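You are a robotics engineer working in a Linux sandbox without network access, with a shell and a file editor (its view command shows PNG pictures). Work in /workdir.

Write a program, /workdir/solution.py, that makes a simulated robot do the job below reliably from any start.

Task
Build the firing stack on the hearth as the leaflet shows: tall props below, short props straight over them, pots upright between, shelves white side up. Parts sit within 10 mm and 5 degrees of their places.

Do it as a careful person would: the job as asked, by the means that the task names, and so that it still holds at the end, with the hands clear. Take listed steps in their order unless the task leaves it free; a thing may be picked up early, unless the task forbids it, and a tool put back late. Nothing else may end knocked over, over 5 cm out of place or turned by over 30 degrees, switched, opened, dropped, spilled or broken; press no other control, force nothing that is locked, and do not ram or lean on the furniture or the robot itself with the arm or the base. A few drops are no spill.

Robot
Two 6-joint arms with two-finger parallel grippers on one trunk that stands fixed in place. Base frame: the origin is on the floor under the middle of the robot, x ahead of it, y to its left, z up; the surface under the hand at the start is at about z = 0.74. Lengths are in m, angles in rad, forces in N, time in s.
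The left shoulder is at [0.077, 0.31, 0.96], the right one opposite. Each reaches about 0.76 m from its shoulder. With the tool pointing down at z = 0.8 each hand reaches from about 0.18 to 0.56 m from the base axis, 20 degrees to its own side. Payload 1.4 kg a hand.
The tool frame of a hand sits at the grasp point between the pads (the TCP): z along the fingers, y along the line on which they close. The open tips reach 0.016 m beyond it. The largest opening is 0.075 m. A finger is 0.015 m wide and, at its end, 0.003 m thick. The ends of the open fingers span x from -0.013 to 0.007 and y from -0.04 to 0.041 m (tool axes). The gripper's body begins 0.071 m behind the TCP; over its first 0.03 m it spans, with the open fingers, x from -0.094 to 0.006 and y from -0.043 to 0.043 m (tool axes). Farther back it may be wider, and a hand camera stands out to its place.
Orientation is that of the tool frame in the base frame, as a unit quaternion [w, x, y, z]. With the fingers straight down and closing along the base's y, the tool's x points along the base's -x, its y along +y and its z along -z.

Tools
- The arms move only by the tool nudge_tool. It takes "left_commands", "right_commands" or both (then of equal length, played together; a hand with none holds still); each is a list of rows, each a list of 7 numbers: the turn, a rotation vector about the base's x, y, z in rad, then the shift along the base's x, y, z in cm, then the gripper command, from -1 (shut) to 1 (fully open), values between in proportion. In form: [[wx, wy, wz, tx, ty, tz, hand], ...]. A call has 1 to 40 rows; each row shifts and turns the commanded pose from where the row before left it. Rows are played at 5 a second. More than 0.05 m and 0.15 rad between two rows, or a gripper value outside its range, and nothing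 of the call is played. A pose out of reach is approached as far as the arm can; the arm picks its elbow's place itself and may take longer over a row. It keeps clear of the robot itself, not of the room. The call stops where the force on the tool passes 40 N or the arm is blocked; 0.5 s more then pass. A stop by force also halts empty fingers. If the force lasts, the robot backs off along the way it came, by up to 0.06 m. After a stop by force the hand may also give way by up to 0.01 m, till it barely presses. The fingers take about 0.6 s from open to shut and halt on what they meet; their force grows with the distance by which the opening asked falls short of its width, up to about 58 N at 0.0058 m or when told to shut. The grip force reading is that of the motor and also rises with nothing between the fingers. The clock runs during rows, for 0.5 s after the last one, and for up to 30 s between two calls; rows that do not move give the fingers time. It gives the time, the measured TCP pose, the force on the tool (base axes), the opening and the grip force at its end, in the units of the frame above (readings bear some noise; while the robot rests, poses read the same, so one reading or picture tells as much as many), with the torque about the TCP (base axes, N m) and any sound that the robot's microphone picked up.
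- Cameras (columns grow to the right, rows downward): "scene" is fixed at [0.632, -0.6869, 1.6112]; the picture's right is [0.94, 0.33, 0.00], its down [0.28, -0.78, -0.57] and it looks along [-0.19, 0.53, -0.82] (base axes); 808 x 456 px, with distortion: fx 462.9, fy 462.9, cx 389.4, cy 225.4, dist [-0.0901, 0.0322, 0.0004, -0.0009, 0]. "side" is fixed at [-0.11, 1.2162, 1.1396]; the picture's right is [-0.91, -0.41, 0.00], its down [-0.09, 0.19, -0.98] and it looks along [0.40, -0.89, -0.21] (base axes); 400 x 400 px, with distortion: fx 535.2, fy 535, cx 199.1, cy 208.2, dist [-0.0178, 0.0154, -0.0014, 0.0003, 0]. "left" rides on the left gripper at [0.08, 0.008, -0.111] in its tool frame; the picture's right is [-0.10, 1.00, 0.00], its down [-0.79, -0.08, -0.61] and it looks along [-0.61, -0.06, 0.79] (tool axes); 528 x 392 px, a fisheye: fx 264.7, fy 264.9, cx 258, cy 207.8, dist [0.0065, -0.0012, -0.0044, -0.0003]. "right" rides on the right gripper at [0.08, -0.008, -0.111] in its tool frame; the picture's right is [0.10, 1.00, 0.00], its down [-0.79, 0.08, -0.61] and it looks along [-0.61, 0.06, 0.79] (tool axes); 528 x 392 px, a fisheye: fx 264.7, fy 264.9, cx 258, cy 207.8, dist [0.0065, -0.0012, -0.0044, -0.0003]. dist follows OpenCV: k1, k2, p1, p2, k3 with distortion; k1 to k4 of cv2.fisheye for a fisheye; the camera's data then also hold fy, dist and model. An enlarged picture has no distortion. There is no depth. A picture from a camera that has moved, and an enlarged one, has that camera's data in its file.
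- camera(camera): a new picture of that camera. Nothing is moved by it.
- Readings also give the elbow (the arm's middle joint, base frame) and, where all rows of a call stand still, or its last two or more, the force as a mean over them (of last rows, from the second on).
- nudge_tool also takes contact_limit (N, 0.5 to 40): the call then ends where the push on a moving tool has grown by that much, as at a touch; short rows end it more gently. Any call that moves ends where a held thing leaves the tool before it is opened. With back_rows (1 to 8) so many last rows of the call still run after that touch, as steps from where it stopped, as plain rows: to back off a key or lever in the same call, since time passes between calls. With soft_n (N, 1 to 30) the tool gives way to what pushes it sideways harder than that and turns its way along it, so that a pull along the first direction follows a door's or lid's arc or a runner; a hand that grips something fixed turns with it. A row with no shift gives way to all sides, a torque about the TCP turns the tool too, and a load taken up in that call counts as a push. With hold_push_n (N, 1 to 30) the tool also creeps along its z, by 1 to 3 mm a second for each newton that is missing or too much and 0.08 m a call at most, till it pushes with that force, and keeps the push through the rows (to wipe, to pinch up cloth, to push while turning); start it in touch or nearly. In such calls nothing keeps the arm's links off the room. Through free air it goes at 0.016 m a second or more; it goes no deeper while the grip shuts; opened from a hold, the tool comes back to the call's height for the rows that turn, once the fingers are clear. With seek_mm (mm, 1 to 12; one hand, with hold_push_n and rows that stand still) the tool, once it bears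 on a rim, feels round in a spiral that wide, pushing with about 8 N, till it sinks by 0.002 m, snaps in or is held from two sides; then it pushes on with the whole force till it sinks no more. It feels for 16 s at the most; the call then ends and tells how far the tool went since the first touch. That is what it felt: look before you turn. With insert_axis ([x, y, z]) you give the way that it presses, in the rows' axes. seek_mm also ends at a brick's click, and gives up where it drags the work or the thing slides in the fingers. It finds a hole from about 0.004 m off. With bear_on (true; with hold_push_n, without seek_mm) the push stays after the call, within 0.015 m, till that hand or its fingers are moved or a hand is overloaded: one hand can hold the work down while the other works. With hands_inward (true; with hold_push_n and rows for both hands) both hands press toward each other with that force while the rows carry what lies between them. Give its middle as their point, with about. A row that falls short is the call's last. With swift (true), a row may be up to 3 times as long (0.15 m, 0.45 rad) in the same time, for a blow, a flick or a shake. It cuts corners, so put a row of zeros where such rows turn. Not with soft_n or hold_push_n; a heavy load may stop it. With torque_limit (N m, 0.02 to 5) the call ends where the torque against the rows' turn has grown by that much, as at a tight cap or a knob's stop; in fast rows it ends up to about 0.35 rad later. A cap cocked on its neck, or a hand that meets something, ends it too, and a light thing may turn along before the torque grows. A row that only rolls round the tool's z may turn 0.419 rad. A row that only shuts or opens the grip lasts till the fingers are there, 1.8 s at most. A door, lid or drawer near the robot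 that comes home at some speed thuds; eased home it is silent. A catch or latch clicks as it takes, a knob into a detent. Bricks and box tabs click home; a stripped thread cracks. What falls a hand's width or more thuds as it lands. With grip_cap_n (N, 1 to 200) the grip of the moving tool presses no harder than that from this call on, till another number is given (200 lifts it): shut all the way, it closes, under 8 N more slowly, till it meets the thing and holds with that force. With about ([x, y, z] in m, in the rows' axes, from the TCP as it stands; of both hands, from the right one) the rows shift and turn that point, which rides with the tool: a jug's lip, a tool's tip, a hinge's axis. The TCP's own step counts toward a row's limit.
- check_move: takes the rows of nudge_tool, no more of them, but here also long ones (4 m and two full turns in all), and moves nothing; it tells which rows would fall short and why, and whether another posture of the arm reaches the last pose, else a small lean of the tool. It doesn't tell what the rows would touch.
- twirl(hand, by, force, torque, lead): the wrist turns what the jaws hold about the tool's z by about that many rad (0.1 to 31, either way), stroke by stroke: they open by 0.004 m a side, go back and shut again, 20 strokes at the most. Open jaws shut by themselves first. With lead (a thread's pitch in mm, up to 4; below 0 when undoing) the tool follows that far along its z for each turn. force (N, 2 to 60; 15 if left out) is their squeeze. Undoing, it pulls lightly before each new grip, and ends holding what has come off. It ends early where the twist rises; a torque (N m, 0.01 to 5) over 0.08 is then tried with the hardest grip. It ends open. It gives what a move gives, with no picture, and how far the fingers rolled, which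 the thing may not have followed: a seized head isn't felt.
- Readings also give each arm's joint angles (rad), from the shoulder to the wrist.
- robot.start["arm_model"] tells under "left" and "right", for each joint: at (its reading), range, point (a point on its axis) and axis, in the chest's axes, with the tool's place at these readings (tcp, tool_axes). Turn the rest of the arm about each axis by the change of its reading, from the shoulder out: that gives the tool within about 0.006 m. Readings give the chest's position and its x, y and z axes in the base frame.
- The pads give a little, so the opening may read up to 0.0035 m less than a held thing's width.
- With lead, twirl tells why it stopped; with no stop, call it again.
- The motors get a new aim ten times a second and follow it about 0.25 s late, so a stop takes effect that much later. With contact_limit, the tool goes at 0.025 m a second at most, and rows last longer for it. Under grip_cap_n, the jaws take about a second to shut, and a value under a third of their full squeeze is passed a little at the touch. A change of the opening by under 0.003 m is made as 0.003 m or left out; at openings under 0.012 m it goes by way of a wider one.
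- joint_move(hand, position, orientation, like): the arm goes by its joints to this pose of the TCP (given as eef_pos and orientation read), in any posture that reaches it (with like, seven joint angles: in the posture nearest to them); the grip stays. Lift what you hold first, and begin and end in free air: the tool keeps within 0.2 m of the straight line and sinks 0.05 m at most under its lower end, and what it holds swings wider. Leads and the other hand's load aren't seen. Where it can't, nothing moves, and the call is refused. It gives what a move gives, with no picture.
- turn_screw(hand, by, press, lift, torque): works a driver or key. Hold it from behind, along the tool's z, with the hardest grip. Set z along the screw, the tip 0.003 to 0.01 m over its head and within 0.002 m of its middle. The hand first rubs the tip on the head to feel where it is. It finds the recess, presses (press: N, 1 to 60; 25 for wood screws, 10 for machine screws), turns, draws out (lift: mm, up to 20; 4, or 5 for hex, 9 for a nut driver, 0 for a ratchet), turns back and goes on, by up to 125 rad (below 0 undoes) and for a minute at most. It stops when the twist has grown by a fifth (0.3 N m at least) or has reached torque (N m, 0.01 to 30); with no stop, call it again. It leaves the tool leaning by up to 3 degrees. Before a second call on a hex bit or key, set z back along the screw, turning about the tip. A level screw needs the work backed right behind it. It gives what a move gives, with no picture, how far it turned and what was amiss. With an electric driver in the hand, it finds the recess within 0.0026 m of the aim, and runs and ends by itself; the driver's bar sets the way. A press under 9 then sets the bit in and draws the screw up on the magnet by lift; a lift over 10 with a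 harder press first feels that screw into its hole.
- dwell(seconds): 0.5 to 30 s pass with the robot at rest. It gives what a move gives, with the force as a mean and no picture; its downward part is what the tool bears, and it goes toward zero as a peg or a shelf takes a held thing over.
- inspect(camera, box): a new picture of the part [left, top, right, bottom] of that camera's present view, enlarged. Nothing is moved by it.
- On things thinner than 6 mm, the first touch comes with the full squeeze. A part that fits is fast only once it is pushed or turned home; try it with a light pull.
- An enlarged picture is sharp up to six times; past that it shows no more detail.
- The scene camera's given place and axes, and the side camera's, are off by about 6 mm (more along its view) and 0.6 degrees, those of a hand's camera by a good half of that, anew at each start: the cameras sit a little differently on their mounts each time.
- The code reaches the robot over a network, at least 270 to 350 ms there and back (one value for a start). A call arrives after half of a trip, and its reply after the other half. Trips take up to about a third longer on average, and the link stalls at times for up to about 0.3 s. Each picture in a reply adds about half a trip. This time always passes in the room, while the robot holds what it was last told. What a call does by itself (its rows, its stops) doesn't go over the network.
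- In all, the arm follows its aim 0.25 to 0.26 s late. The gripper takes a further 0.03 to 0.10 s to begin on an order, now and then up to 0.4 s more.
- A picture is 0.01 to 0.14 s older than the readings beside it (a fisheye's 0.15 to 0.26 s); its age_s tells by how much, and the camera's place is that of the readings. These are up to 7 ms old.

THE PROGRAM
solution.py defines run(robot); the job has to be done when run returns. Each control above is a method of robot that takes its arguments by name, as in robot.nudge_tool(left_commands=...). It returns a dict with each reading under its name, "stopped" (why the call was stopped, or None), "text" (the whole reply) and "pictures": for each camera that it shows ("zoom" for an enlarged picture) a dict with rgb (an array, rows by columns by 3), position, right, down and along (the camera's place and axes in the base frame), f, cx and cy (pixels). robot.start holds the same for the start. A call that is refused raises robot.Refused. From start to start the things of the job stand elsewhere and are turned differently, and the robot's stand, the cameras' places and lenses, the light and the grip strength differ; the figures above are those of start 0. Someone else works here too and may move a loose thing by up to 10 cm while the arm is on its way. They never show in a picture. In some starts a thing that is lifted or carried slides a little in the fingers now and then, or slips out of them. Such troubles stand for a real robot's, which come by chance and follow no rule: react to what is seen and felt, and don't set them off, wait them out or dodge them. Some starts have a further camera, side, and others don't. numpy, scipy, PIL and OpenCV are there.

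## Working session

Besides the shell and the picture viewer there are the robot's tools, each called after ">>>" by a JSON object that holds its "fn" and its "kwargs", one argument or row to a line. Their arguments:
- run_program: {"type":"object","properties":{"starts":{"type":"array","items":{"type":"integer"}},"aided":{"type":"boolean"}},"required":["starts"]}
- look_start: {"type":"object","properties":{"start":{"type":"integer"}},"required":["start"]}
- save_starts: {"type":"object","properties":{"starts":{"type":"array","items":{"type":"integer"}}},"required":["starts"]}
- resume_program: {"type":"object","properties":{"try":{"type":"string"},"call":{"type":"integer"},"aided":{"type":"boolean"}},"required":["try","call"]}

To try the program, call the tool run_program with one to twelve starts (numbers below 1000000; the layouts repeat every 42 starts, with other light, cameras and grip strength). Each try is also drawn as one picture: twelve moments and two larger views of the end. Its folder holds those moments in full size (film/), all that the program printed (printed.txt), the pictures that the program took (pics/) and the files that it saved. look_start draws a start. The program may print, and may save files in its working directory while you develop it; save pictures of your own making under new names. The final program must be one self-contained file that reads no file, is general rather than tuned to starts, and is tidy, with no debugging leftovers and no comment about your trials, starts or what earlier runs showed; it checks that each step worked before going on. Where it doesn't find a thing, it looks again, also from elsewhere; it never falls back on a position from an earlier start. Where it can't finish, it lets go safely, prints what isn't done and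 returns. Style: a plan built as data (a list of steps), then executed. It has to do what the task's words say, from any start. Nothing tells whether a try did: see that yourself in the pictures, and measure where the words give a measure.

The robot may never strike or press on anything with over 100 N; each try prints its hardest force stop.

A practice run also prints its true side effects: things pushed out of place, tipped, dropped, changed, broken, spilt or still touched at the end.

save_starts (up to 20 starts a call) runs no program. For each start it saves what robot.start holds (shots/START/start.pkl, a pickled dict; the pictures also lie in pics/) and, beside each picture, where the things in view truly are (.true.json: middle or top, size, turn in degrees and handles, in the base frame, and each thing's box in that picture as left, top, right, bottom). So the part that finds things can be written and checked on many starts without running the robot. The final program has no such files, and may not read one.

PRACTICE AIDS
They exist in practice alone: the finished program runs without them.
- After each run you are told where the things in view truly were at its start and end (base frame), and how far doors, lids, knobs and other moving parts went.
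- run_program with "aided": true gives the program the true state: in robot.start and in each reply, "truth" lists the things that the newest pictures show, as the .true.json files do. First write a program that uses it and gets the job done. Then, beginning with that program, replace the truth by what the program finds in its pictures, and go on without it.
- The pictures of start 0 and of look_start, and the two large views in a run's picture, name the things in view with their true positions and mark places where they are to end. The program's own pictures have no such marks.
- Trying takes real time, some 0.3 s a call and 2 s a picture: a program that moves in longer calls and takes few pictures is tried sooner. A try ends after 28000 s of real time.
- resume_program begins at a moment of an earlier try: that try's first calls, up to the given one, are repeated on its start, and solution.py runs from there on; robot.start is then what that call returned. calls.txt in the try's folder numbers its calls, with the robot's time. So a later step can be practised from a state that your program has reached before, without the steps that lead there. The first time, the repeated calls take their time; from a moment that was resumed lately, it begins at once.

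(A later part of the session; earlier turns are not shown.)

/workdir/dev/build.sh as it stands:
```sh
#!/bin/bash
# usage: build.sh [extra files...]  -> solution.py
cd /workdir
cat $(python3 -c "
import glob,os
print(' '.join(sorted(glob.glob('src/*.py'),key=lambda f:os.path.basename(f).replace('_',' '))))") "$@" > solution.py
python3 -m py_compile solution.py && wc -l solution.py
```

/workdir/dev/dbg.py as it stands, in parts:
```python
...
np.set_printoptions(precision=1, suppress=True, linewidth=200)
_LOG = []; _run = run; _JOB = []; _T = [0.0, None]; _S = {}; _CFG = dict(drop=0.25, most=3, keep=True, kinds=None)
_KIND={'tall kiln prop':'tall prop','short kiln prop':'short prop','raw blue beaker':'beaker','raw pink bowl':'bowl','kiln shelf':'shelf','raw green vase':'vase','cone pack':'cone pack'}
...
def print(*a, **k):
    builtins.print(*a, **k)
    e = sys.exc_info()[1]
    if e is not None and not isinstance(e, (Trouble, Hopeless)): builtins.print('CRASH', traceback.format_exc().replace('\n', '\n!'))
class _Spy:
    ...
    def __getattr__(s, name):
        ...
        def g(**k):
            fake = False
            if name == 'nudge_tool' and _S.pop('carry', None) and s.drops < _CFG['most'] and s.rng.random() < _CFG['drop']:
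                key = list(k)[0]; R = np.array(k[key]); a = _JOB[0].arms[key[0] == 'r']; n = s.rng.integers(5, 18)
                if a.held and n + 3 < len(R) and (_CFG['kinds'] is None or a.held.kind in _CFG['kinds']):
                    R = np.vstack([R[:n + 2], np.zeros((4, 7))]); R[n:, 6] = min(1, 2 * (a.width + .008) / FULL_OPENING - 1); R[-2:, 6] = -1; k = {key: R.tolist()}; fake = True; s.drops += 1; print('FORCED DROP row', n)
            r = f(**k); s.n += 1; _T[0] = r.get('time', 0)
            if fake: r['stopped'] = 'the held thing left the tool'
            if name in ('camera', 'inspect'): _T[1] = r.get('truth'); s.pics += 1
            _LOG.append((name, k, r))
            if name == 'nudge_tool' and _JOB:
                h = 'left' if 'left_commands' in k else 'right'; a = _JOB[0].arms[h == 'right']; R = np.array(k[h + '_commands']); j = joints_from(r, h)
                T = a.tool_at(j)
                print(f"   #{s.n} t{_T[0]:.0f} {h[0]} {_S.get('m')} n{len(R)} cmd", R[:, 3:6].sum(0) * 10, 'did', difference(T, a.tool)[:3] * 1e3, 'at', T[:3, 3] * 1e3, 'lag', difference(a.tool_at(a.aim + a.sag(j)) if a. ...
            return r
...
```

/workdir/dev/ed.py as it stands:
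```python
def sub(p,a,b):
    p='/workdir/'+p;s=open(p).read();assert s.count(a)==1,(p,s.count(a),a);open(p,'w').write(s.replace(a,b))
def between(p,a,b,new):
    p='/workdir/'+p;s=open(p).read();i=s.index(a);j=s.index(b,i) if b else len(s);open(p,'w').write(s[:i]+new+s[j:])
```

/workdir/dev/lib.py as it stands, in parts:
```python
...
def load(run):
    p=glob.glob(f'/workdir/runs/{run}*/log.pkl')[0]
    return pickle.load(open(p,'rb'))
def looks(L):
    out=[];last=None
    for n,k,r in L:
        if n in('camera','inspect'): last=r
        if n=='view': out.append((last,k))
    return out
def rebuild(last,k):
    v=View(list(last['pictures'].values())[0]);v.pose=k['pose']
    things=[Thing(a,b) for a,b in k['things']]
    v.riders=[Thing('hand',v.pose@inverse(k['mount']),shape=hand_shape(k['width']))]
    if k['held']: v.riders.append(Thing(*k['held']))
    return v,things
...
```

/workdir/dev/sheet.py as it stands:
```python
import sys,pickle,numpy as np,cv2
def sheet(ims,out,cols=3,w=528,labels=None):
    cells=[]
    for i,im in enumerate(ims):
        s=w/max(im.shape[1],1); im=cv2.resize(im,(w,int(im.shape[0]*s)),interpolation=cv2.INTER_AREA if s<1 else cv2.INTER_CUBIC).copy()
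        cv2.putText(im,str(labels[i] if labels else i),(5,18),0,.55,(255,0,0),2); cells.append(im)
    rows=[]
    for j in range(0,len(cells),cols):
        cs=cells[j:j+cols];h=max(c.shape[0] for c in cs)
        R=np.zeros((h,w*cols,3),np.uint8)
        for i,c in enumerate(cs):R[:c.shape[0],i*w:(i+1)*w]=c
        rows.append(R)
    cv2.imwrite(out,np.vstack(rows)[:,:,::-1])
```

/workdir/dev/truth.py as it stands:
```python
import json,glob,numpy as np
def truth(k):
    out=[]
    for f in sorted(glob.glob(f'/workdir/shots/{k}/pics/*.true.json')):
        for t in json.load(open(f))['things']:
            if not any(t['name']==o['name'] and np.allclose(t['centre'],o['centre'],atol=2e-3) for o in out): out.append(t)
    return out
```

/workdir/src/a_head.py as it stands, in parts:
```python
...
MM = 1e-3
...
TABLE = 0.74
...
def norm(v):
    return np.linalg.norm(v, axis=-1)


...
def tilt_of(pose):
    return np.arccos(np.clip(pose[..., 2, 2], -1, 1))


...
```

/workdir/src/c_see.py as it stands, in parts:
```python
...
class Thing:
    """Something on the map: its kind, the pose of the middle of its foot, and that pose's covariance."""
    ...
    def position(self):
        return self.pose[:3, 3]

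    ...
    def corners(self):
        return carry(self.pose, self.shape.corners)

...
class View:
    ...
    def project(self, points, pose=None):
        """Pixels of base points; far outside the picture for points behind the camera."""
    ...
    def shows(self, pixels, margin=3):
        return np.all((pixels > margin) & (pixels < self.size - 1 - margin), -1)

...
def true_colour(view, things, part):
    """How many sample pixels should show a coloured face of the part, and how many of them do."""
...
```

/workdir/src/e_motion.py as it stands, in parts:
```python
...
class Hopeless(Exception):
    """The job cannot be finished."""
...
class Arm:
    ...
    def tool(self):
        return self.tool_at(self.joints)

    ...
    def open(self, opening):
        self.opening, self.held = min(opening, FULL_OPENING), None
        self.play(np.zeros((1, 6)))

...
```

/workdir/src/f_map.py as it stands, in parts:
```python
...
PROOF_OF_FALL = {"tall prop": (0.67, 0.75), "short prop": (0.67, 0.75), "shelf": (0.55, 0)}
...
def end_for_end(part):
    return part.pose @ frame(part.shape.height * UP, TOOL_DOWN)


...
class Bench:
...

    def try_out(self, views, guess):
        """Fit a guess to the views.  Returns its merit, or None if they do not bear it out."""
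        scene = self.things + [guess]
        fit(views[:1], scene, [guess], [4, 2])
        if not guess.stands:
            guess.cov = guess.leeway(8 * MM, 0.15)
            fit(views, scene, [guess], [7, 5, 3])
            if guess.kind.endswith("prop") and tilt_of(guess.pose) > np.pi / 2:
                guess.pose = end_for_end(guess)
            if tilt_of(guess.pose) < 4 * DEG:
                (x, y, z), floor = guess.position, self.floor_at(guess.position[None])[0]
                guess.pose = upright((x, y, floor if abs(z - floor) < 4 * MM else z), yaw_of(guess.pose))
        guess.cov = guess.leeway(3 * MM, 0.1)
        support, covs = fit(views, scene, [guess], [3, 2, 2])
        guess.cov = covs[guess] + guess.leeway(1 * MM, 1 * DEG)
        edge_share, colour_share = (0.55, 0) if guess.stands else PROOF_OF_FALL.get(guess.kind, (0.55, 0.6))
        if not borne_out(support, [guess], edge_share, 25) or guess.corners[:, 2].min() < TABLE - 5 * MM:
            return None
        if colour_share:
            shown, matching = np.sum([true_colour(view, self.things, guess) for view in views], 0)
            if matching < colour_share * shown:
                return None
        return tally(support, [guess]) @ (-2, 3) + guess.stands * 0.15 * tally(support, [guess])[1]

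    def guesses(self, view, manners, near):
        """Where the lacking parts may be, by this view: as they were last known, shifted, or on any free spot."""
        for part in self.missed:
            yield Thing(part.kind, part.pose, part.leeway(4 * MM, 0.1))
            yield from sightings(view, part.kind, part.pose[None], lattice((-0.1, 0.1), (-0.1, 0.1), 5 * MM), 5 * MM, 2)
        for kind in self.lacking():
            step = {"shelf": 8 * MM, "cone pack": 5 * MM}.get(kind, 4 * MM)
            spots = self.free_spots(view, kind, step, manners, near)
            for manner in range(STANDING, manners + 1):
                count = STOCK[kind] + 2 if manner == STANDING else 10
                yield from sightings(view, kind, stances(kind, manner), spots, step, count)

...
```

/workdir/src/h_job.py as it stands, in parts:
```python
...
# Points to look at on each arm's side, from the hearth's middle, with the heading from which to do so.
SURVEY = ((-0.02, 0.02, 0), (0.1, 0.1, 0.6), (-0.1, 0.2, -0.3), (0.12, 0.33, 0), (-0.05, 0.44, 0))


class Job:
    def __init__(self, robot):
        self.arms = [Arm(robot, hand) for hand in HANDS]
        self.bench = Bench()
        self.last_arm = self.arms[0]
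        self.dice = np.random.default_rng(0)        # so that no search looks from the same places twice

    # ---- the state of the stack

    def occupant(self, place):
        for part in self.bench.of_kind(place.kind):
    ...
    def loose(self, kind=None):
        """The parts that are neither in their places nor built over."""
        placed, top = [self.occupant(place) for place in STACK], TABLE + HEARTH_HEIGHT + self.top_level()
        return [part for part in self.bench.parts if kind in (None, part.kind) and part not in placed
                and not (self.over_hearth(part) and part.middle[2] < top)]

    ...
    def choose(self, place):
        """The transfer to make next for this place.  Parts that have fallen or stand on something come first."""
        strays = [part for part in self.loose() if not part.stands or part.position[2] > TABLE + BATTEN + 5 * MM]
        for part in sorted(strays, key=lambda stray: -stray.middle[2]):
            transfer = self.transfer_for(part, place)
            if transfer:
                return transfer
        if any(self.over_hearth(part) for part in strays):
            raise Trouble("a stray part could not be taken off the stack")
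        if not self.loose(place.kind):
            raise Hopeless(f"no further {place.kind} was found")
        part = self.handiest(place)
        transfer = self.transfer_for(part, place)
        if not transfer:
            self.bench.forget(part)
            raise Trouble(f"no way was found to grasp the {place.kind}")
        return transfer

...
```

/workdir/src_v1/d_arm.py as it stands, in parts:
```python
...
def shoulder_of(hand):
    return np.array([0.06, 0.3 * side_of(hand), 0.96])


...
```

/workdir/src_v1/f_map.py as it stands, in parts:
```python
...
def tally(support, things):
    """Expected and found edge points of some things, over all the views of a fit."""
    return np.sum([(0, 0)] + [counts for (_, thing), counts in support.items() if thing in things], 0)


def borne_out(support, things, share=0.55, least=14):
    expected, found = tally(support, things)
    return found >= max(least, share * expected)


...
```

```bash
cd /workdir; cat > /tmp/e.py <<'E'
import sys; sys.path.insert(0,'dev')
from ed import *
p='src/h_job.py'
between(p,'SURVEY = (','\n\nclass Job','''SURVEY = ((-0.03, 0.02, 0), (0.1, 0.1, 0.6), (-0.14, 0.2, -0.3), (0.15, 0.3, 0), (0.05, 0.45, 0), (-0.1, 0.48, 0),
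          (-0.18, 0.36, 0))
''')
sub(p,'''        strays = [part for part in self.loose() if not''','''        if any(tilt_of(shelf.pose) > np.pi / 2 for shelf in self.loose("shelf")):
            raise Hopeless("a shelf has fallen white side down and cannot be turned over")
        strays = [part for part in self.loose() if not''')
p='src/f_map.py'
between(p,'        edge_share, colour_share = (0.55, 0)','    def guesses(','''        edge_share, colour_share = (0.55, 0) if guess.stands else PROOF_OF_FALL.get(guess.kind, (0.55, 0.6))
        if not borne_out(support, [guess], edge_share, 25) or guess.corners[:, 2].min() < TABLE - 5 * MM:
            return None
        if colour_share and self.colour_share(views, guess) < colour_share:
            return None
        if guess.kind == "shelf" and self.colour_share(views, Thing("shelf", end_for_end(guess))) > 0.6:
            guess.pose = end_for_end(guess)
        return tally(support, [guess]) @ (-2, 3.15 if guess.stands else 3)

''')
sub(p,'''    def try_out(self''','''    def colour_share(self, views, part):
        """The share of the part's coloured faces that have their colour in the views."""
        shown, matching = np.sum([true_colour(view, self.things, part) for view in views], 0)
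        return matching / max(shown, 1)

    def try_out(self''')
E
python3 /tmp/e.py; cd dev; cat > t43.py <<'E'
from lib import *
# flipped-shelf share on white and on ochre shelves
for run in ('019_start22','019_start21','019_start23','018_start53','019_start24'):
    S,L=load(run);res={0:[],1:[]}
    for last,k in looks(L)[::3]:
        v,things=rebuild(last,k)
        for t in things:
            if t.kind=='shelf' and t.position[2]<.8 and v.shows(v.project([t.middle]),10)[0]:
                tr=min([o for o in last['truth'] if o['name']=='kiln shelf'],key=lambda o:norm(o['centre']-t.middle))
                n,m=true_colour(v,[o for o in things if o is not t],Thing('shelf',end_for_end(t)))
                if n>10: res[int(tr['tilt']>90)].append(m/n)
    print(run,[np.percentile(r,(0,50,100)).round(2) for r in res.values() if r])
E
python3 t43.py
```

```text
019_start22 [array([0.01, 0.13, 0.43]), array([1., 1., 1.])]
019_start21 [array([0.01, 0.09, 0.29])]
019_start23 [array([0.  , 0.06, 0.35])]
018_start53 [array([0.  , 0.1 , 0.44])]
019_start24 [array([0.  , 0.09, 0.52])]
```

```bash
cd /workdir; sed -i 's/end_for_end(guess))) > 0.6:/end_for_end(guess))) > 0.8:/' src/f_map.py; cat > /tmp/e.py <<'E'
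import sys; sys.path.insert(0,'dev')
from ed import *
sub('dev/dbg.py',"drop=0.25, most=3,","drop=0.7, most=3, rows=(5, 9), far=0.52,")
sub('dev/dbg.py',"s.rng.integers(5, 18)","s.rng.integers(*_CFG['rows'])")
sub('dev/dbg.py',"if a.held and n + 3 < len(R) and","if a.held and n + 3 < len(R) and norm((a.tool[:3, 3] - shoulder_of(a.hand))[:2]) > _CFG['far'] and tilt_of(a.tool @ a.in_hand) < .3 and")
E
python3 /tmp/e.py; dev/build.sh dev/dbg.py
```

```text
2012 solution.py
```

>>> {"fn": "run_program", "kwargs": {
  "starts": [20,25,26,27,28],
  "aided": true
}}

```text
start 20: the program ran to its end; ended at 1387 s after 697 calls; force stops 0; side effects: none; picture: runs/020_start20/film.png
truly, at the start (base frame, m): tall kiln prop middle [0.381, 0.118, 0.777], turned -96.0 degrees; raw blue beaker middle [0.369, -0.231, 0.77], turned -86.0 degrees; tall kiln prop middle [0.329, 0.158, 0.777], turned -57.0 degrees; raw blue beaker middle [0.475, -0.292, 0.77], turned 128.0 degrees; tall kiln prop middle [0.408, 0.316, 0.777], turned 168.0 degrees; raw blue beaker middle [0.755, -0.206, 0.77], turned 3.0 degrees; kiln shelf middle [0.544, 0.239, 0.759], turned -71.0 degrees; short kiln prop middle [0.328, 0.212, 0.762], turned -73.0 degrees; raw pink bowl middle [0.576, 0.53, 0.756], turned 86.0 degrees; short kiln prop middle [0.357, -0.051, 0.762], turned 79.0 degrees; raw pink bowl middle [0.396, 0.455, 0.756], turned 40.0 degrees; short kiln prop middle [0.379, -0.129, 0.762], turned -96.0 degrees; raw pink bowl middle [0.629, -0.404, 0.756], turned 112.0 degrees; kiln shelf middle [0.505, -0.139, 0.759], turned -96.0 degrees; raw green vase middle [0.399, -0.374, 0.771], turned 86.0 degrees; cone pack middle [0.574, 0.393, 0.765], turned -30.0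 degrees
truly, at the end (base frame, m): tall kiln prop middle [0.543, 0.051, 0.817], turned -96.0 degrees; raw blue beaker middle [0.516, 0.096, 0.81], turned -53.0 degrees; tall kiln prop middle [0.463, 0.003, 0.817], turned -37.0 degrees; raw blue beaker middle [0.516, 0.004, 0.81], turned 148.0 degrees; tall kiln prop middle [0.463, 0.097, 0.817], turned 138.0 degrees; raw blue beaker middle [0.435, 0.051, 0.81], turned -98.0 degrees; kiln shelf middle [0.487, 0.051, 0.86], turned -81.0 degrees; short kiln prop middle [0.462, 0.098, 0.887], turned -54.0 degrees; raw pink bowl middle [0.516, 0.097, 0.881], turned 52.0 degrees; short kiln prop middle [0.545, 0.05, 0.887], turned 99.0 degrees; raw pink bowl middle [0.436, 0.05, 0.881], turned -69.0 degrees; short kiln prop middle [0.462, 0.002, 0.887], turned -86.0 degrees; raw pink bowl middle [0.522, 0.006, 0.881], turned 143.0 degrees; kiln shelf middle [0.488, 0.051, 0.915], turned -96.0 degrees; raw green vase middle [0.493, -0.003, 0.951], turned 137.0 degrees; cone pack middle [0.489, 0.103, 0.945], turned 0.0 degrees
END calls 697 pics 194 filled 16 cpu 181

start 25: the program ran to its end; ended at 513 s after 213 calls; force stops 0; side effects: none; picture: runs/020_start25/film.png
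truly, at the start (base frame, m): tall kiln prop middle [0.34, 0.121, 0.777], turned 124.0 degrees; raw blue beaker middle [0.365, -0.226, 0.77], turned 98.0 degrees; tall kiln prop middle [0.367, 0.334, 0.777], turned 38.0 degrees; raw blue beaker middle [0.489, -0.404, 0.77], turned 107.0 degrees; tall kiln prop middle [0.396, 0.428, 0.777], turned -65.0 degrees; raw blue beaker middle [0.45, -0.264, 0.77], turned -177.0 degrees; kiln shelf middle [0.524, 0.296, 0.759], turned -87.0 degrees; short kiln prop middle [0.384, 0.23, 0.762], turned -133.0 degrees; raw pink bowl middle [0.416, 0.556, 0.756], turned 71.0 degrees; short kiln prop middle [0.396, -0.014, 0.762], turned 164.0 degrees; raw pink bowl middle [0.666, 0.454, 0.756], turned 119.0 degrees; short kiln prop middle [0.331, 0.064, 0.762], turned -95.0 degrees; raw pink bowl middle [0.526, -0.224, 0.756], turned 33.0 degrees; kiln shelf middle [0.579, -0.071, 0.759], turned -81.0 degrees; raw green vase middle [0.337, -0.312, 0.771], turned -121.0 degrees; cone pack middle [0.544, 0.489, 0.765], turned 21.0 degrees
truly, at the end (base frame, m): tall kiln prop middle [0.545, 0.1, 0.817], turned 145.0 degrees; raw blue beaker middle [0.299, -0.217, 0.76], turned 75.0 degrees; tall kiln prop middle [0.463, 0.053, 0.817], turned -13.0 degrees; raw blue beaker middle [0.489, -0.404, 0.77], turned 107.0 degrees; tall kiln prop middle [0.462, 0.146, 0.817], turned -105.0 degrees; raw blue beaker middle [0.45, -0.264, 0.77], turned -177.0 degrees; kiln shelf middle [0.524, 0.296, 0.759], turned -87.0 degrees; short kiln prop middle [0.384, 0.23, 0.762], turned -133.0 degrees; raw pink bowl middle [0.416, 0.556, 0.756], turned 71.0 degrees; short kiln prop middle [0.396, -0.014, 0.762], turned 164.0 degrees; raw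 pink bowl middle [0.666, 0.454, 0.756], turned 119.0 degrees; short kiln prop middle [0.331, 0.064, 0.762], turned -95.0 degrees; raw pink bowl middle [0.526, -0.224, 0.756], turned 33.0 degrees; kiln shelf middle [0.579, -0.071, 0.759], turned -81.0 degrees; raw green vase middle [0.337, -0.312, 0.771], turned -121.0 degrees; cone pack middle [0.544, 0.489, 0.765], turned 21.0 degrees
END calls 213 pics 57 filled 3 cpu 106

start 26: the program ran to its end; ended at 1190 s after 619 calls; force stops 0; side effects: none; picture: runs/020_start26/film.png
truly, at the start (base frame, m): tall kiln prop middle [0.296, -0.041, 0.777], turned -66.0 degrees; raw blue beaker middle [0.565, -0.161, 0.77], turned -165.0 degrees; tall kiln prop middle [0.285, 0.104, 0.777], turned -168.0 degrees; raw blue beaker middle [0.523, -0.529, 0.77], turned -57.0 degrees; tall kiln prop middle [0.349, 0.232, 0.777], turned -67.0 degrees; raw blue beaker middle [0.33, -0.563, 0.77], turned 8.0 degrees; kiln shelf middle [0.487, 0.122, 0.759], turned -107.0 degrees; short kiln prop middle [0.344, 0.108, 0.762], turned 84.0 degrees; raw pink bowl middle [0.493, 0.355, 0.756], turned -176.0 degrees; short kiln prop middle [0.324, -0.149, 0.762], turned -65.0 degrees; raw pink bowl middle [0.279, 0.282, 0.756], turned 53.0 degrees; short kiln prop middle [0.282, -0.289, 0.762], turned -110.0 degrees; raw pink bowl middle [0.408, -0.574, 0.756], turned 7.0 degrees; kiln shelf middle [0.444, -0.329, 0.759], turned -75.0 degrees; raw green vase middle [0.294, -0.37, 0.771], turned -150.0 degrees; cone pack middle [0.381, 0.334, 0.765], turned 153.0 degrees
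truly, at the end (base frame, m): tall kiln prop middle [0.413, -0.148, 0.817], turned -106.0 degrees; raw blue beaker middle [0.386, -0.101, 0.81], turned 172.0 degrees; tall kiln prop middle [0.494, -0.101, 0.817], turned 161.0 degrees; raw blue beaker middle [0.466, -0.146, 0.81], turned 3.0 degrees; tall kiln prop middle [0.412, -0.054, 0.817], turned -107.0 degrees; raw blue beaker middle [0.467, -0.053, 0.81], turned 18.0 degrees; kiln shelf middle [0.439, -0.101, 0.915], turned -107.0 degrees; short kiln prop middle [0.412, -0.054, 0.887], turned 64.0 degrees; raw pink bowl middle [0.468, -0.056, 0.881], turned 173.0 degrees; short kiln prop middle [0.493, -0.101, 0.887], turned -65.0 degrees; raw pink bowl middle [0.468, -0.148, 0.881], turned 3.0 degrees; short kiln prop middle [0.411, -0.148, 0.887], turned -140.0 degrees; raw pink bowl middle [0.386, -0.1, 0.881], turned 126.0 degrees; kiln shelf middle [0.44, -0.099, 0.86], turned -45.0 degrees; raw green vase middle [0.441, -0.154, 0.951], turned -80.0 degrees; cone pack middle [0.439, -0.046, 0.945], turned 0.0 degrees
END calls 619 pics 175 filled 16 cpu 137

start 27: the program ran to its end; ended at 1014 s after 544 calls; force stops 0; side effects: none; picture: runs/020_start27/film.png
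truly, at the start (base frame, m): tall kiln prop middle [0.296, -0.02, 0.777], turned 87.0 degrees; raw blue beaker middle [0.301, -0.087, 0.77], turned 48.0 degrees; tall kiln prop middle [0.291, 0.16, 0.777], turned 65.0 degrees; raw blue beaker middle [0.483, -0.411, 0.77], turned 74.0 degrees; tall kiln prop middle [0.384, 0.133, 0.777], turned 159.0 degrees; raw blue beaker middle [0.309, -0.452, 0.77], turned -162.0 degrees; kiln shelf middle [0.54, 0.188, 0.759], turned -91.0 degrees; short kiln prop middle [0.335, 0.038, 0.762], turned -65.0 degrees; raw pink bowl middle [0.332, 0.237, 0.756], turned 93.0 degrees; short kiln prop middle [0.309, -0.156, 0.762], turned -101.0 degrees; raw pink bowl middle [0.378, 0.389, 0.756], turned 142.0 degrees; short kiln prop middle [0.306, -0.261, 0.762], turned -60.0 degrees; raw pink bowl middle [0.545, -0.141, 0.756], turned -97.0 degrees; kiln shelf middle [0.44, -0.278, 0.759], turned -91.0 degrees; raw green vase middle [0.469, -0.497, 0.771], turned 57.0 degrees; cone pack middle [0.542, 0.373, 0.765], turned 97.0 degrees
truly, at the end (base frame, m): tall kiln prop middle [0.494, -0.051, 0.817], turned 47.0 degrees; raw blue beaker middle [0.387, -0.05, 0.81], turned 117.0 degrees; tall kiln prop middle [0.413, -0.098, 0.817], turned 35.0 degrees; raw blue beaker middle [0.467, -0.004, 0.81], turned 74.0 degrees; tall kiln prop middle [0.412, -0.003, 0.817], turned 149.0 degrees; raw blue beaker middle [0.467, -0.097, 0.81], turned -82.0 degrees; kiln shelf middle [0.439, -0.051, 0.915], turned -102.0 degrees; short kiln prop middle [0.493, -0.049, 0.887], turned -65.0 degrees; raw pink bowl middle [0.467, -0.004, 0.881], turned 82.0 degrees; short kiln prop middle [0.411, -0.004, 0.887], turned -111.0 degrees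; raw pink bowl middle [0.382, -0.049, 0.881], turned 31.0 degrees; short kiln prop middle [0.413, -0.097, 0.887], turned -71.0 degrees; raw pink bowl middle [0.468, -0.099, 0.881], turned -27.0 degrees; kiln shelf middle [0.44, -0.05, 0.86], turned -61.0 degrees; raw green vase middle [0.44, -0.104, 0.951], turned 107.0 degrees; cone pack middle [0.44, 0.005, 0.945], turned 0.0 degrees
END calls 544 pics 157 filled 16 cpu 91

start 28: the program ran to its end; ended at 1521 s after 720 calls; force stops 0; side effects: none; picture: runs/020_start28/film.png
truly, at the start (base frame, m): tall kiln prop middle [0.272, 0.1, 0.777], turned 114.0 degrees; raw blue beaker middle [0.269, -0.204, 0.77], turned 179.0 degrees; tall kiln prop middle [0.285, 0.161, 0.777], turned -75.0 degrees; raw blue beaker middle [0.51, -0.043, 0.77], turned -20.0 degrees; tall kiln prop middle [0.234, 0.319, 0.777], turned -120.0 degrees; raw blue beaker middle [0.374, -0.354, 0.77], turned 57.0 degrees; kiln shelf middle [0.406, 0.261, 0.759], turned -96.0 degrees; short kiln prop middle [0.273, 0.233, 0.762], turned -106.0 degrees; raw pink bowl middle [0.551, 0.419, 0.756], turned -20.0 degrees; short kiln prop middle [0.307, -0.085, 0.762], turned 9.0 degrees; raw pink bowl middle [0.388, 0.461, 0.756], turned -146.0 degrees; short kiln prop middle [0.248, 0.017, 0.762], turned -74.0 degrees; raw pink bowl middle [0.456, -0.364, 0.756], turned 104.0 degrees; kiln shelf middle [0.465, -0.2, 0.759], turned -84.0 degrees; raw green vase middle [0.354, -0.462, 0.771], turned -129.0 degrees; cone pack middle [0.309, 0.513, 0.765], turned -108.0 degrees
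truly, at the end (base frame, m): tall kiln prop middle [0.362, 0.097, 0.817], turned 104.0 degrees; raw blue beaker middle [0.417, 0.095, 0.81], turned 93.0 degrees; tall kiln prop middle [0.443, 0.049, 0.817], turned -24.0 degrees; raw blue beaker middle [0.416, 0.004, 0.81], turned 10.0 degrees; tall kiln prop middle [0.363, 0.004, 0.817], turned 150.0 degrees; raw blue beaker middle [0.335, 0.051, 0.81], turned 159.0 degrees; kiln shelf middle [0.389, 0.049, 0.86], turned -127.0 degrees; short kiln prop middle [0.36, 0.096, 0.887], turned -77.0 degrees; raw pink bowl middle [0.417, 0.097, 0.881], turned -47.0 degrees; short kiln prop middle [0.443, 0.05, 0.887], turned 29.0 degrees; raw pink bowl middle [0.335, 0.049, 0.881], turned 113.0 degrees; short kiln prop middle [0.362, 0.003, 0.887], turned -115.0 degrees; raw pink bowl middle [0.417, 0.002, 0.881], turned 144.0 degrees; kiln shelf middle [0.387, 0.049, 0.915], turned -65.0 degrees; raw green vase middle [0.39, -0.003, 0.951], turned -59.0 degrees; cone pack middle [0.389, 0.107, 0.945], turned 1.0 degrees
END calls 720 pics 199 filled 16 cpu 245
```

```bash
cd /workdir; python3 dev/sum.py 020 | grep -v "FOUND cpu [0-9]*$\|SEARCH" | uniq -c | cut -c6-200 | head -120
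```

```text
 1 == 020_start20
 1   > FORCED DROP row 8
 1   > set a beaker at 60 degrees, 0 mm over the hearth: the beaker is not in the left hand
 1   > FOUND cpu 63 ('beaker', [393.0, -215.0, 761.0], 'err[ 1.1 -0.4  0.6] tilt 89.7/88', '')
 1    TAKE beaker right pitch 35/39 tilt 90/87 cost 4.1 at [ 365.6 -226.4  760.4] cpu 66
 1      DONE beaker off [ 5.4  3.3 -0.   0.2 -0.   0.2]
 1    TAKE beaker left pitch 43/-45 tilt 87/0 cost 0.8 at [325.5 104.1 759.5] cpu 69
 1      beaker left load slid [ 0.6 -0.  -4.8 -0.2 -0.4  0. ] err[0.4 0.8 0.2] tilt 0.1/0
 1   > FORCED DROP row 7
 1   > set a beaker at 180 degrees, 0 mm over the hearth: the beaker is not in the right hand
 1   > FOUND cpu 128 ('beaker', [661.0, -175.0, 759.0], 'err[ 0.1  0.7 -0.6] tilt 87.1/87', '')
 1    TAKE beaker right pitch 42/-45 tilt 87/0 cost 0.5 at [ 691.1 -174.8  757.9] cpu 129
 1      DONE shelf off [-3.4  1.4 -0.   0.   0.  -0. ]
 1   > FORCED DROP row 8
 1   > set a bowl at 60 degrees, 85 mm over the hearth: the bowl is not in the left hand
 1   > FOUND cpu 161 ('bowl', [557.0, 518.0, 756.0], 'err[-1.8 -0.8  0. ] tilt 0.0/0', '')
 1      bowl right load slid [-1.2 -0.3  0.3  0.2  0.2  0. ] err[-4.  -0.7  3.4] tilt 0.3/1
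 1      DONE bowl off [ 5.5  3.3  0.  -0.   0.  -0. ]
 1    END calls 697 pics 194 filled 16 cpu 181 worst 6.4
 1 == 020_start25
 1      tall prop left load slid [ 0.4 -0.1 -0.4 -0.2  0.1  0. ] err[-0.2  8.4 -0.1] tilt 0.1/0
 1      tall prop left load slid [-0.   0.  -0.1  0.   0.1 -0. ] err[-0.9  9.3 -0.3] tilt 0.1/0
 1      tall prop left load slid [ 0.7  0.1 -0.1  0.1  0.3  0. ] err[-6.8 -4.8 -0.3] tilt 0.4/0
 1      tall prop left load slid [-0.1  0.  -0.1  0.   0.1  0. ] err[-6.4 -4.9 -0.2] tilt 0.5/1
 1      tall prop left load slid [-0.1 -0.   0.1 -0.1  0.3  0. ] err[ 8.  -4.   0.2] tilt 0.4/0
 1      tall prop left load slid [-0.   0.  -0.   0.1  0.  -0. ] err[ 9.2 -3.7 -0.3] tilt 0.2/0
 1   > FORCED DROP row 6
 1   > set a beaker at 60 degrees, 0 mm over the hearth: the beaker is not in the left hand
 1   > FOUND cpu 65 ('beaker', [358.0, -229.0, 761.0], 'err[ 57.7 -27.3   1.1] tilt 90.5/88', '')
 1    TAKE beaker right pitch 46/-45 tilt 90/0 cost 1.0 at [ 387.5 -232.1  761.4] cpu 67
 1   > FORGET beaker [ 356.6 -229.   760.4] err[ 56.7 -26.8   0.4] tilt 87.9/88
 1   > set a beaker at 60 degrees, 0 mm over the hearth: the fingers were held up on their way round the beaker
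 2   > set a beaker at 60 degrees, 0 mm over the hearth: the right arm was held up on its way
 1   > FOUND cpu 82 ('beaker', [357.0, -230.0, 761.0], 'err[ 57.1 -27.6   0.7] tilt 88.5/88', '')
 1    TAKE beaker left pitch 44/-45 tilt 89/0 cost 1.0 at [ 386.9 -232.5  759.9] cpu 84
 1   > FORGET beaker [ 356.9 -229.2  760.1] err[ 57.  -27.    0.1] tilt 87.5/88
 1   > set a beaker at 60 degrees, 0 mm over the hearth: the fingers were held up on their way round the beaker
 2   > set a beaker at 60 degrees, 0 mm over the hearth: the left arm was held up on its way
 1   > FOUND cpu 99 ('beaker', [357.0, -230.0, 761.0], 'err[ 56.9 -27.5   1.2] tilt 88.8/88', '')
 1    TAKE beaker left pitch 45/-45 tilt 89/0 cost 1.4 at [ 386.6 -232.1  760.6] cpu 101
 1   > set a beaker at 60 degrees, 0 mm over the hearth: the left arm was held up on its way
 1    TAKE beaker left pitch 45/-45 tilt 89/0 cost 1.4 at [ 386.6 -232.1  760.6] cpu 102
 1   > set a beaker at 60 degrees, 0 mm over the hearth: the left arm was held up on its way
 1    TAKE beaker left pitch 45/-45 tilt 89/0 cost 1.4 at [ 386.6 -232.1  760.6] cpu 104
 1   > set a beaker at 60 degrees, 0 mm over the hearth: the left arm was held up on its way
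 1    TAKE beaker left pitch 45/-45 tilt 89/0 cost 1.4 at [ 386.6 -232.1  760.6] cpu 105
 1   > set a beaker at 60 degrees, 0 mm over the hearth: the left arm was held up on its way
 1    TAKE beaker left pitch 45/-45 tilt 89/0 cost 1.4 at [ 386.6 -232.1  760.6] cpu 106
 1   > set a beaker at 60 degrees, 0 mm over the hearth: the left arm was held up on its way
 1   > Not done:
 1    END calls 213 pics 57 filled 3 cpu 106 worst 0.7
 1 == 020_start26
 1   > FORGET tall prop [ 328.4 -109.5  777.5] err[ 26.7 -82.6   0.5] tilt 0.0/0
 1   > FORCED DROP row 7
 1   > set a beaker at 60 degrees, 0 mm over the hearth: the beaker is not in the right hand
 1   > FOUND cpu 70 ('beaker', [507.0, -200.0, 761.0], 'err[-0.6 -0.8  0.3] tilt 85.3/86', '')
 1    TAKE beaker right pitch -5/-20 tilt 85/87 cost 13.8 at [ 529.8 -180.1  758.8] cpu 72
 1   > FORGET beaker [ 507.2 -199.7  761.3] err[-0.6 -0.8  0.3] tilt 85.3/86
 1   > set a beaker at 60 degrees, 0 mm over the hearth: the beaker is not seen where it should be
 1   > FOUND cpu 89 ('beaker', [507.0, -199.0, 763.0], 'err[-0.8 -0.   1.9] tilt 88.1/86', '')
 1    TAKE beaker right pitch -3/-20 tilt 88/87 cost 12.4 at [ 529.  -178.6  761.9] cpu 92
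 1    TAKE beaker right pitch 44/-45 tilt 88/0 cost 0.7 at [ 346.5 -187.   761.3] cpu 95
 1      DONE bowl off [ 1.4 -3.5  0.  -0.   0.   0. ]
 1    END calls 619 pics 175 filled 16 cpu 137 worst 3.8
 1 == 020_start27
 1    TAKE bowl right pitch 10/10 tilt 0/0 cost 1.9 -> bench [287.8 118.3 740. ]
 1      DONE bowl off [-3.7  0.4  0.  -0.   0.   0. ]
 1    END calls 544 pics 157 filled 16 cpu 91 worst 3.7
 1 == 020_start28
 1   > FORCED DROP row 8
 1   > set a beaker at 60 degrees, 0 mm over the hearth: the beaker is not in the left hand
 1   > FOUND cpu 68 ('beaker', [267.0, -208.0, 770.0], 'err[1. 1. 0.] tilt 0.0/0', '')
 1   > FORCED DROP row 8
 1   > set a beaker at 60 degrees, 0 mm over the hearth: the beaker is not in the left hand
 1   > FOUND cpu 85 ('beaker', [270.0, -205.0, 770.0], 'err[0.8 0.2 0. ] tilt 0.0/0', '')
 1   > FORCED DROP row 5
 1   > set a beaker at 60 degrees, 0 mm over the hearth: the beaker is not in the left hand
 1   > FOUND cpu 175 ('beaker', [264.0, -280.0, 762.0], 'err[ 0.6 -0.1  2.2] tilt 92.3/87', '')
 1    TAKE beaker right pitch 34/39 tilt 92/87 cost 4.8 at [ 247.6 -255.   763.4] cpu 177
 1      beaker right load slid [-0.6  3.4 -2.4  2.1  0.  -0.2] err[ 0.4 -0.7  0.3] tilt 85.1/85
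 1      DONE beaker off [ 4.9 -0.2  0.7 -0.4 -0.   1.1]
 1    TAKE beaker left pitch 43/-45 tilt 88/0 cost 0.7 at [ 240.3 -225.3  760.3] cpu 180
 1   > FORGET bowl [545.7 411.3 756. ] err[-96.6 -11.5   0. ] tilt 0.0/0
 1   > set a bowl at 60 degrees, 85 mm over the hearth: the bowl is not seen where it should be
 1   > FOUND cpu 219 ('bowl', [643.0, 421.0, 756.0], 'err[ 0.8 -1.8  0. ] tilt 0.0/0', '')
 1    TAKE cone pack left pitch 10/10 tilt 0/0 cost 2.7 -> bench [ 295.3 -135.1  740. ]
 1    END calls 720 pics 199 filled 16 cpu 245 worst 4.9
```

```bash
cd /workdir; grep -h SURVEY runs/01[5-9]*/log.txt runs/02*/log.txt | sed 's/leaflet.*//' | awk '{printf "%s ", $NF}'; echo; grep "SURVEY\|look[0-9] \|look1[0-4] " runs/020_start25/log.txt | cut -c1-150; n=$(grep -n "TAKE beaker right" runs/020_start25/log.txt | head -1 | cut -d: -f1); sed -n "$((n)),$((n+32))p" runs/020_start25/log.txt | cut -c1-200
```

```text
0.0 0.0 0.1 -0.1 0.1 0.1 0.2 0.0 0.1 -0.0 0.0 -0.0 -0.0 0.1 9.9 0.0 -0.0 0.0 
   look0 l [481 449] corr [ 0.1 -0.2 -0.1  0.   0.   0. ] 
   look1 l [539 483] corr [-9.6 -0.2  0.7 -0.6 -1.2 -0.3] 
   look2 l [797 706] corr [-15.7   4.3   0.4   0.1   1.5   0.1] 
   look3 l [770 684] corr [-6.9 -7.2 -2.2 -0.3 -0.5 -0.1] 
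   look4 l [285 259] corr [-3.9  3.  -0.9  0.3 -0.   0.2] 
   look5 l [180 162] corr [-2.2 -0.8 -1.2 -0.1  0.1 -0.1] 
   look6 l [212 188] corr [-1.5 -1.   0.2 -0.2 -0.1 -0.1] 
   look7 l [535 470] corr [-1.5  1.   1.5  0.2 -0.3  0.4] 
   look8 r [1197 1036] corr [ 8.1 11.6  2.4  2.6 -2.6  7. ] 
   look9 r [769 654] corr [ 7.5 16.3  2.7  1.7 -2.3  0.9] 
   look10 r [687 596] corr [10.  -5.7 -1.2 -0.6 -0.   0.2] 
   look11 r [608 545] corr [ 5.2  2.8  1.6  0.2 -0.2  0.2] 
   look12 r [469 415] corr [ 1.2 -0.4 -0.2 -0.1  0.   0. ] 
   look13 r [480 401] corr [ 1.   0.2  0.7 -0.1  0.1  0.1] 
   look14 r [385 338] corr [ 0.6 -0.2  0.6  0.1  0.2 -0.1] 
SURVEY lacking [] hearth [490.9 114.8 740. ] 9.9 leaflet [(array([249.3,   7.4,   0. ]), 19)] mounts [1.1 3.6 2.7] [-0.2  1.5  7.8]
TAKE beaker right pitch 46/-45 tilt 90/0 cost 1.0 at [ 387.5 -232.1  761.4] cpu 67
   #160 t344 r follow n20 cmd [-63.7   9.9 -30.7] did [-70.1   7.1 -29.3] at [ 345.1 -224.5  888.6] lag [-0.5 -2.4  0.8] F [0.8 0.9 0.7] w75.0 g0.0 
   #161 t346 r open n2 cmd [0. 0. 0.] did [-0.2 -0.9 -0.3] at [ 345.  -225.4  888.3] lag [0.2 0.9 0.3] F [-1.4  0.6  1.4] w57.9 g0.0 
   look39 r [915 737] corr [ 4.3 -1.9  2.2 -0.1 -0.1 -0. ] 
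   confirm beaker [96 62] rel [-104.4 -346.3   20.1] err[ 56.7 -26.8   0.9] tilt 88.4/88
   #163 t348 r settle n2 cmd [-4.1  1.   0.2] did [-3.2 -1.9 -0.7] at [ 345.7 -228.9  889.4] lag [-0.6  3.2  1.1] F [ 0.7 -0.8  0.2] w57.9 g0.0 
   #164 t349 r settle n2 cmd [-1.1  2.1  0.6] did [-1.1  2.2  1.4] at [ 344.6 -226.7  890.8] lag [-0.9  2.8  0.3] F [-0.2  0.5  0. ] w57.9 g0.1 
   #165 t351 r glide n12 cmd [ -1.4  -0.6 -82.4] did [ -1.2   1.9 -46.1] at [ 343.4 -224.8  844.6] lag [ -0.1   1.3 -36.1] F [0.6 0.1 0.1] w57.9 g0.2 
   look40 r [975 784] corr [ 0.4 -0.9  1.   0.1 -0.  -0.1] 
   confirm beaker [155 113] rel [-104.5 -346.4   19.7] err[ 56.6 -26.9   0.7] tilt 88.2/88
   #167 t353 r lower n5 cmd [ -2.2  -2.7 -11.2] did [ 0.  -0.4 -1.5] at [ 343.8 -225.7  843.9] lag [ -1.5  -1.2 -45.7] F [-0.6  0.2 -0.2] w57.9 g0.0 
   #168 t355 r lower n3 cmd [-0.9 -1.4 -3.8] did [0. 0. 0.] at [ 343.8 -225.7  843.9] lag [ -2.   -2.7 -49.6] F [0.7 0.5 0.8] w57.9 g0.2 
   look41 r [956 761] corr [-0.2 -0.2  0.2 -0.   0.   0.1] 
   #170 t358 r relax n9 cmd [ 3.5  2.9 49.6] did [ 1.   2.7 45.3] at [ 344.6 -223.   889.3] lag [ -1.   -2.7 -45.3] F [0.2 0.6 0.5] w57.9 g0.0 
FORGET beaker [ 356.6 -229.   760.4] err[ 56.7 -26.8   0.4] tilt 87.9/88
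set a beaker at 60 degrees, 0 mm over the hearth: the fingers were held up on their way round the beaker
SEARCH ['beaker'] cpu 67
   #171 t362 r follow n18 cmd [17.5 -1.  80.5] did [24.5 -6.7 75.7] at [ 369.1 -229.7  965. ] lag [ -1.8  -2.5 -47.4] F [-0.2  0.1  0.3] w57.9 g0.0 
   #172 t365 r relax n9 cmd [ 2.6  2.3 47. ] did [ 2.2  3.6 47.3] at [ 371.3 -226.  1012.3] lag [ -2.2  -3.6 -47.3] F [-0.1  0.4  0.3] w57.9 g0.0 
set a beaker at 60 degrees, 0 mm over the hearth: the right arm was held up on its way
SEARCH ['beaker'] cpu 67
   #173 t366 r follow n8 cmd [-30.1  26.8 -52.4] did [ 1.1  0.  18.6] at [ 372.4 -226.  1030.9] lag [ -37.9   22.1 -116.1] F [-0.8  0.1 -1.8] w57.9 g0.0 
   #174 t368 r relax n21 cmd [ 34.5 -23.5 117.8] did [1.5 0.6 0.2] at [ 373.9 -225.4 1031.1] lag [-1.5 -0.6 -0.2] F [-1.   0.2 -0.1] w57.9 g0.1 
set a beaker at 60 degrees, 0 mm over the hearth: the right arm was held up on its way
SEARCH ['beaker'] cpu 67
   #175 t370 r follow n8 cmd [ -18.7   10.5 -113.9] did [ -20.    11.2 -110.3] at [ 353.9 -214.2  920.8] lag [-0.9 -2.2 -3.3] F [ 0.7 -0.1  0.6] w57.9 g0.1 
   look42 r [492 386] corr [-0.4  1.4 -0.7  0.1  0.1 -0.1] 
   #177 t375 r follow n16 cmd [-50.5 -14.3 -13.4] did [-48.7 -22.4 -13. ] at [ 304.7 -235.5  907.4] lag [-1.8  2.   2.2] F [ 0.5 -0.5 -0.1] w57.9 g0.1 
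   look43 r [812 659] corr [0.2 0.3 0.1 0.1 0.1 0. ] 
   #179 t380 r follow n14 cmd [ 29.8 -23.9   8.7] did [ 30.3 -20.5   6.7] at [ 335.  -255.7  914.2] lag [ 2.5 -0.7  0.6] F [-0.4 -0.2 -0.3] w57.9 g0.0 
   look44 r [406 342] corr [-0.4  0.5 -0.1 -0.1 -0.   0.2] 
FOUND cpu 82 ('beaker', [357.0, -230.0, 761.0], 'err[ 57.1 -27.6   0.7] tilt 88.5/88', '')
FOUND cpu 82
```

```bash
cd /workdir; ls runs/020_start25; grep -n "^165\|^ *165\|^166\|^167\|^173" runs/020_start25/calls.txt | cut -c1-600; python3 - <<'E'
import sys; sys.path.insert(0,'dev')
from lib import *
S,L=load('020_start25')
C=[e for e in L if e[2]]
for i in (164,166,172):
    n,k,r=C[i];print(n,{a:b for a,b in r.items() if a not in('truth','pictures') and 'left' not in a})
E
```

```text
calls.txt
film
film.png
log.pkl
log.txt
pics
printed.txt
solution.py
165:165 351.3 s nudge_tool
166:166 351.7 s camera
167:167 353.2 s nudge_tool
173:173 366.4 s nudge_tool
nudge_tool {'stopped': None, 'time': 351.3, 'right_eef_pos': [0.2881, -0.2169, 0.8383], 'right_orientation': [0.325, 0.056, 0.934, -0.139], 'right_contact_force': [0.6, 0.1, 0.1], 'right_wrist_torque': [0.0, 0.01, -0.02], 'right_width': 0.0579, 'right_finger_force': 0.2, 'right_joint angles': [0.675, -0.106, 0.0, 2.618, 0.278, 2.213, 0.675], 'right_elbow': [0.0541, -0.3051, 1.223], 'right hand out of reach, approached as far as the arm can': "row 7 (row 7: the arm would meet the robot's body; short by 0.009 m and 0.0 rad)", "right joints allow a turn about the tool's z of": [0.0, -2.443], 'chest position': [0.0002, -0.0002, 0.9601], 'chest axes': [[1.0, 0.0, 0.0], [0.0, 1.0, 0.0], [0.0, 0.0, 1.0]]}
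nudge_tool {'stopped': None, 'time': 353.2, 'right_eef_pos': [0.2879, -0.2175, 0.8368], 'right_orientation': [0.324, 0.056, 0.934, -0.139], 'right_contact_force': [-0.6, 0.2, -0.2], 'right_wrist_torque': [-0.01, -0.01, -0.01], 'right_width': 0.0579, 'right_finger_force': 0.0, 'right_joint angles': [0.674, -0.101, 0.0, 2.621, 0.271, 2.213, 0.675], 'right_elbow': [0.0549, -0.3041, 1.223], 'right hand out of reach, approached as far as the arm can': "row 2 (row 2: the arm would meet the robot's body; short by 0.003 m and 0.0 rad)", "right joints allow a turn about the tool's z of": [0.0, -2.443], 'chest position': [0.0002, -0.0002, 0.9601], 'chest axes': [[1.0, 0.0, 0.0], [0.0, 1.0, 0.0], [0.0, 0.0, 1.0]]}
nudge_tool {'stopped': None, 'time': 366.4, 'right_eef_pos': [0.3123, -0.2129, 1.0293], 'right_orientation': [-0.004, 0.463, 0.887, -0.006], 'right_contact_force': [-0.8, 0.1, -1.8], 'right_wrist_torque': [0.06, -0.03, 0.01], 'right_width': 0.0579, 'right_finger_force': 0.0, 'right_joint angles': [0.185, 0.068, 0.0, 1.559, 1.531, 1.576, 1.147], 'right_elbow': [0.097, -0.293, 1.2229], 'right hand out of reach, approached as far as the arm can': 'row 1 (row 1: joint 4 at its end (1 is at the shoulder); short by 0.007 m and 0.0 rad)', "right joints allow a turn about the tool's z of": [0.873, -0.698], 'chest position': [0.0002, -0.0002, 0.9601], 'chest axes': [[1.0, 0.0, 0.0], [0.0, 1.0, 0.0], [0.0, 0.0, 1.0]]}
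```

```bash
cd /workdir; python3 - <<'E'
import sys; sys.path.insert(0,'dev')
from lib import *
import collections
keys=collections.Counter()
for f in sorted(glob.glob('runs/*/log.pkl')):
    S,L=pickle.load(open(f,'rb'));C=[e for e in L if e[2]]
    for i,(n,k,r) in enumerate(C):
        for a in r:
            if n=='nudge_tool': keys[a.replace('left','X').replace('right','X')]+=1
            if 'out of reach' in a and 'start25' not in f: print(f[5:16],i+1,a[:5],len(list(k.values())[0]),r[a][:110])
    del S,L,C
print(keys)
E
```

```text
Counter({'X_eef_pos': 19248, 'X_orientation': 19248, 'X_contact_force': 19248, 'X_wrist_torque': 19248, 'X_width': 19248, 'X_finger_force': 19248, 'X_joint angles': 19248, 'X_elbow': 19248, 'stopped': 9624, 'time': 9624, "X joints allow a turn about the tool's z of": 9624, 'chest position': 9624, 'chest axes': 9624, 'truth': 9624, 'pictures': 9624, 'X_mean force': 5844, 'heard': 17, 'X hand out of reach, approached as far as the arm can': 15, 'the X forearm leant on something, up to 7 N': 1, 'stopped in row 12 (X hand)': 1})
```

```bash
cd /workdir; python3 - <<'E'
import sys; sys.path.insert(0,'dev')
from lib import *
for f in sorted(glob.glob('runs/*/log.pkl')):
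    S,L=pickle.load(open(f,'rb'));C=[e for e in L if e[2]]
    for i,(n,k,r) in enumerate(C):
        for a in r:
            if 'leant' in a: print(f,i+1,a,r[a],[ (b,r[b]) for b in r if 'eef' in b or 'orient' in b or 'angles' in b], list(r['pictures']))
    del S,L,C
E
```

```text
runs/017_start17/log.pkl 537 the right forearm leant on something, up to 7 N  [('left_eef_pos', [0.2364, 0.5235, 1.0016]), ('left_orientation', [0.105, -0.432, 0.894, 0.053]), ('left_joint angles', [-0.901, 0.002, 0.0, 1.724, 1.182, 1.574, -0.002]), ('right_eef_pos', [0.3419, -0.3128, 0.7946]), ('right_orientation', [-0.334, -0.528, 0.751, -0.214]), ('right_joint angles', [0.363, 0.923, 0.0, 1.698, 1.147, 2.131, -0.675])] []
```

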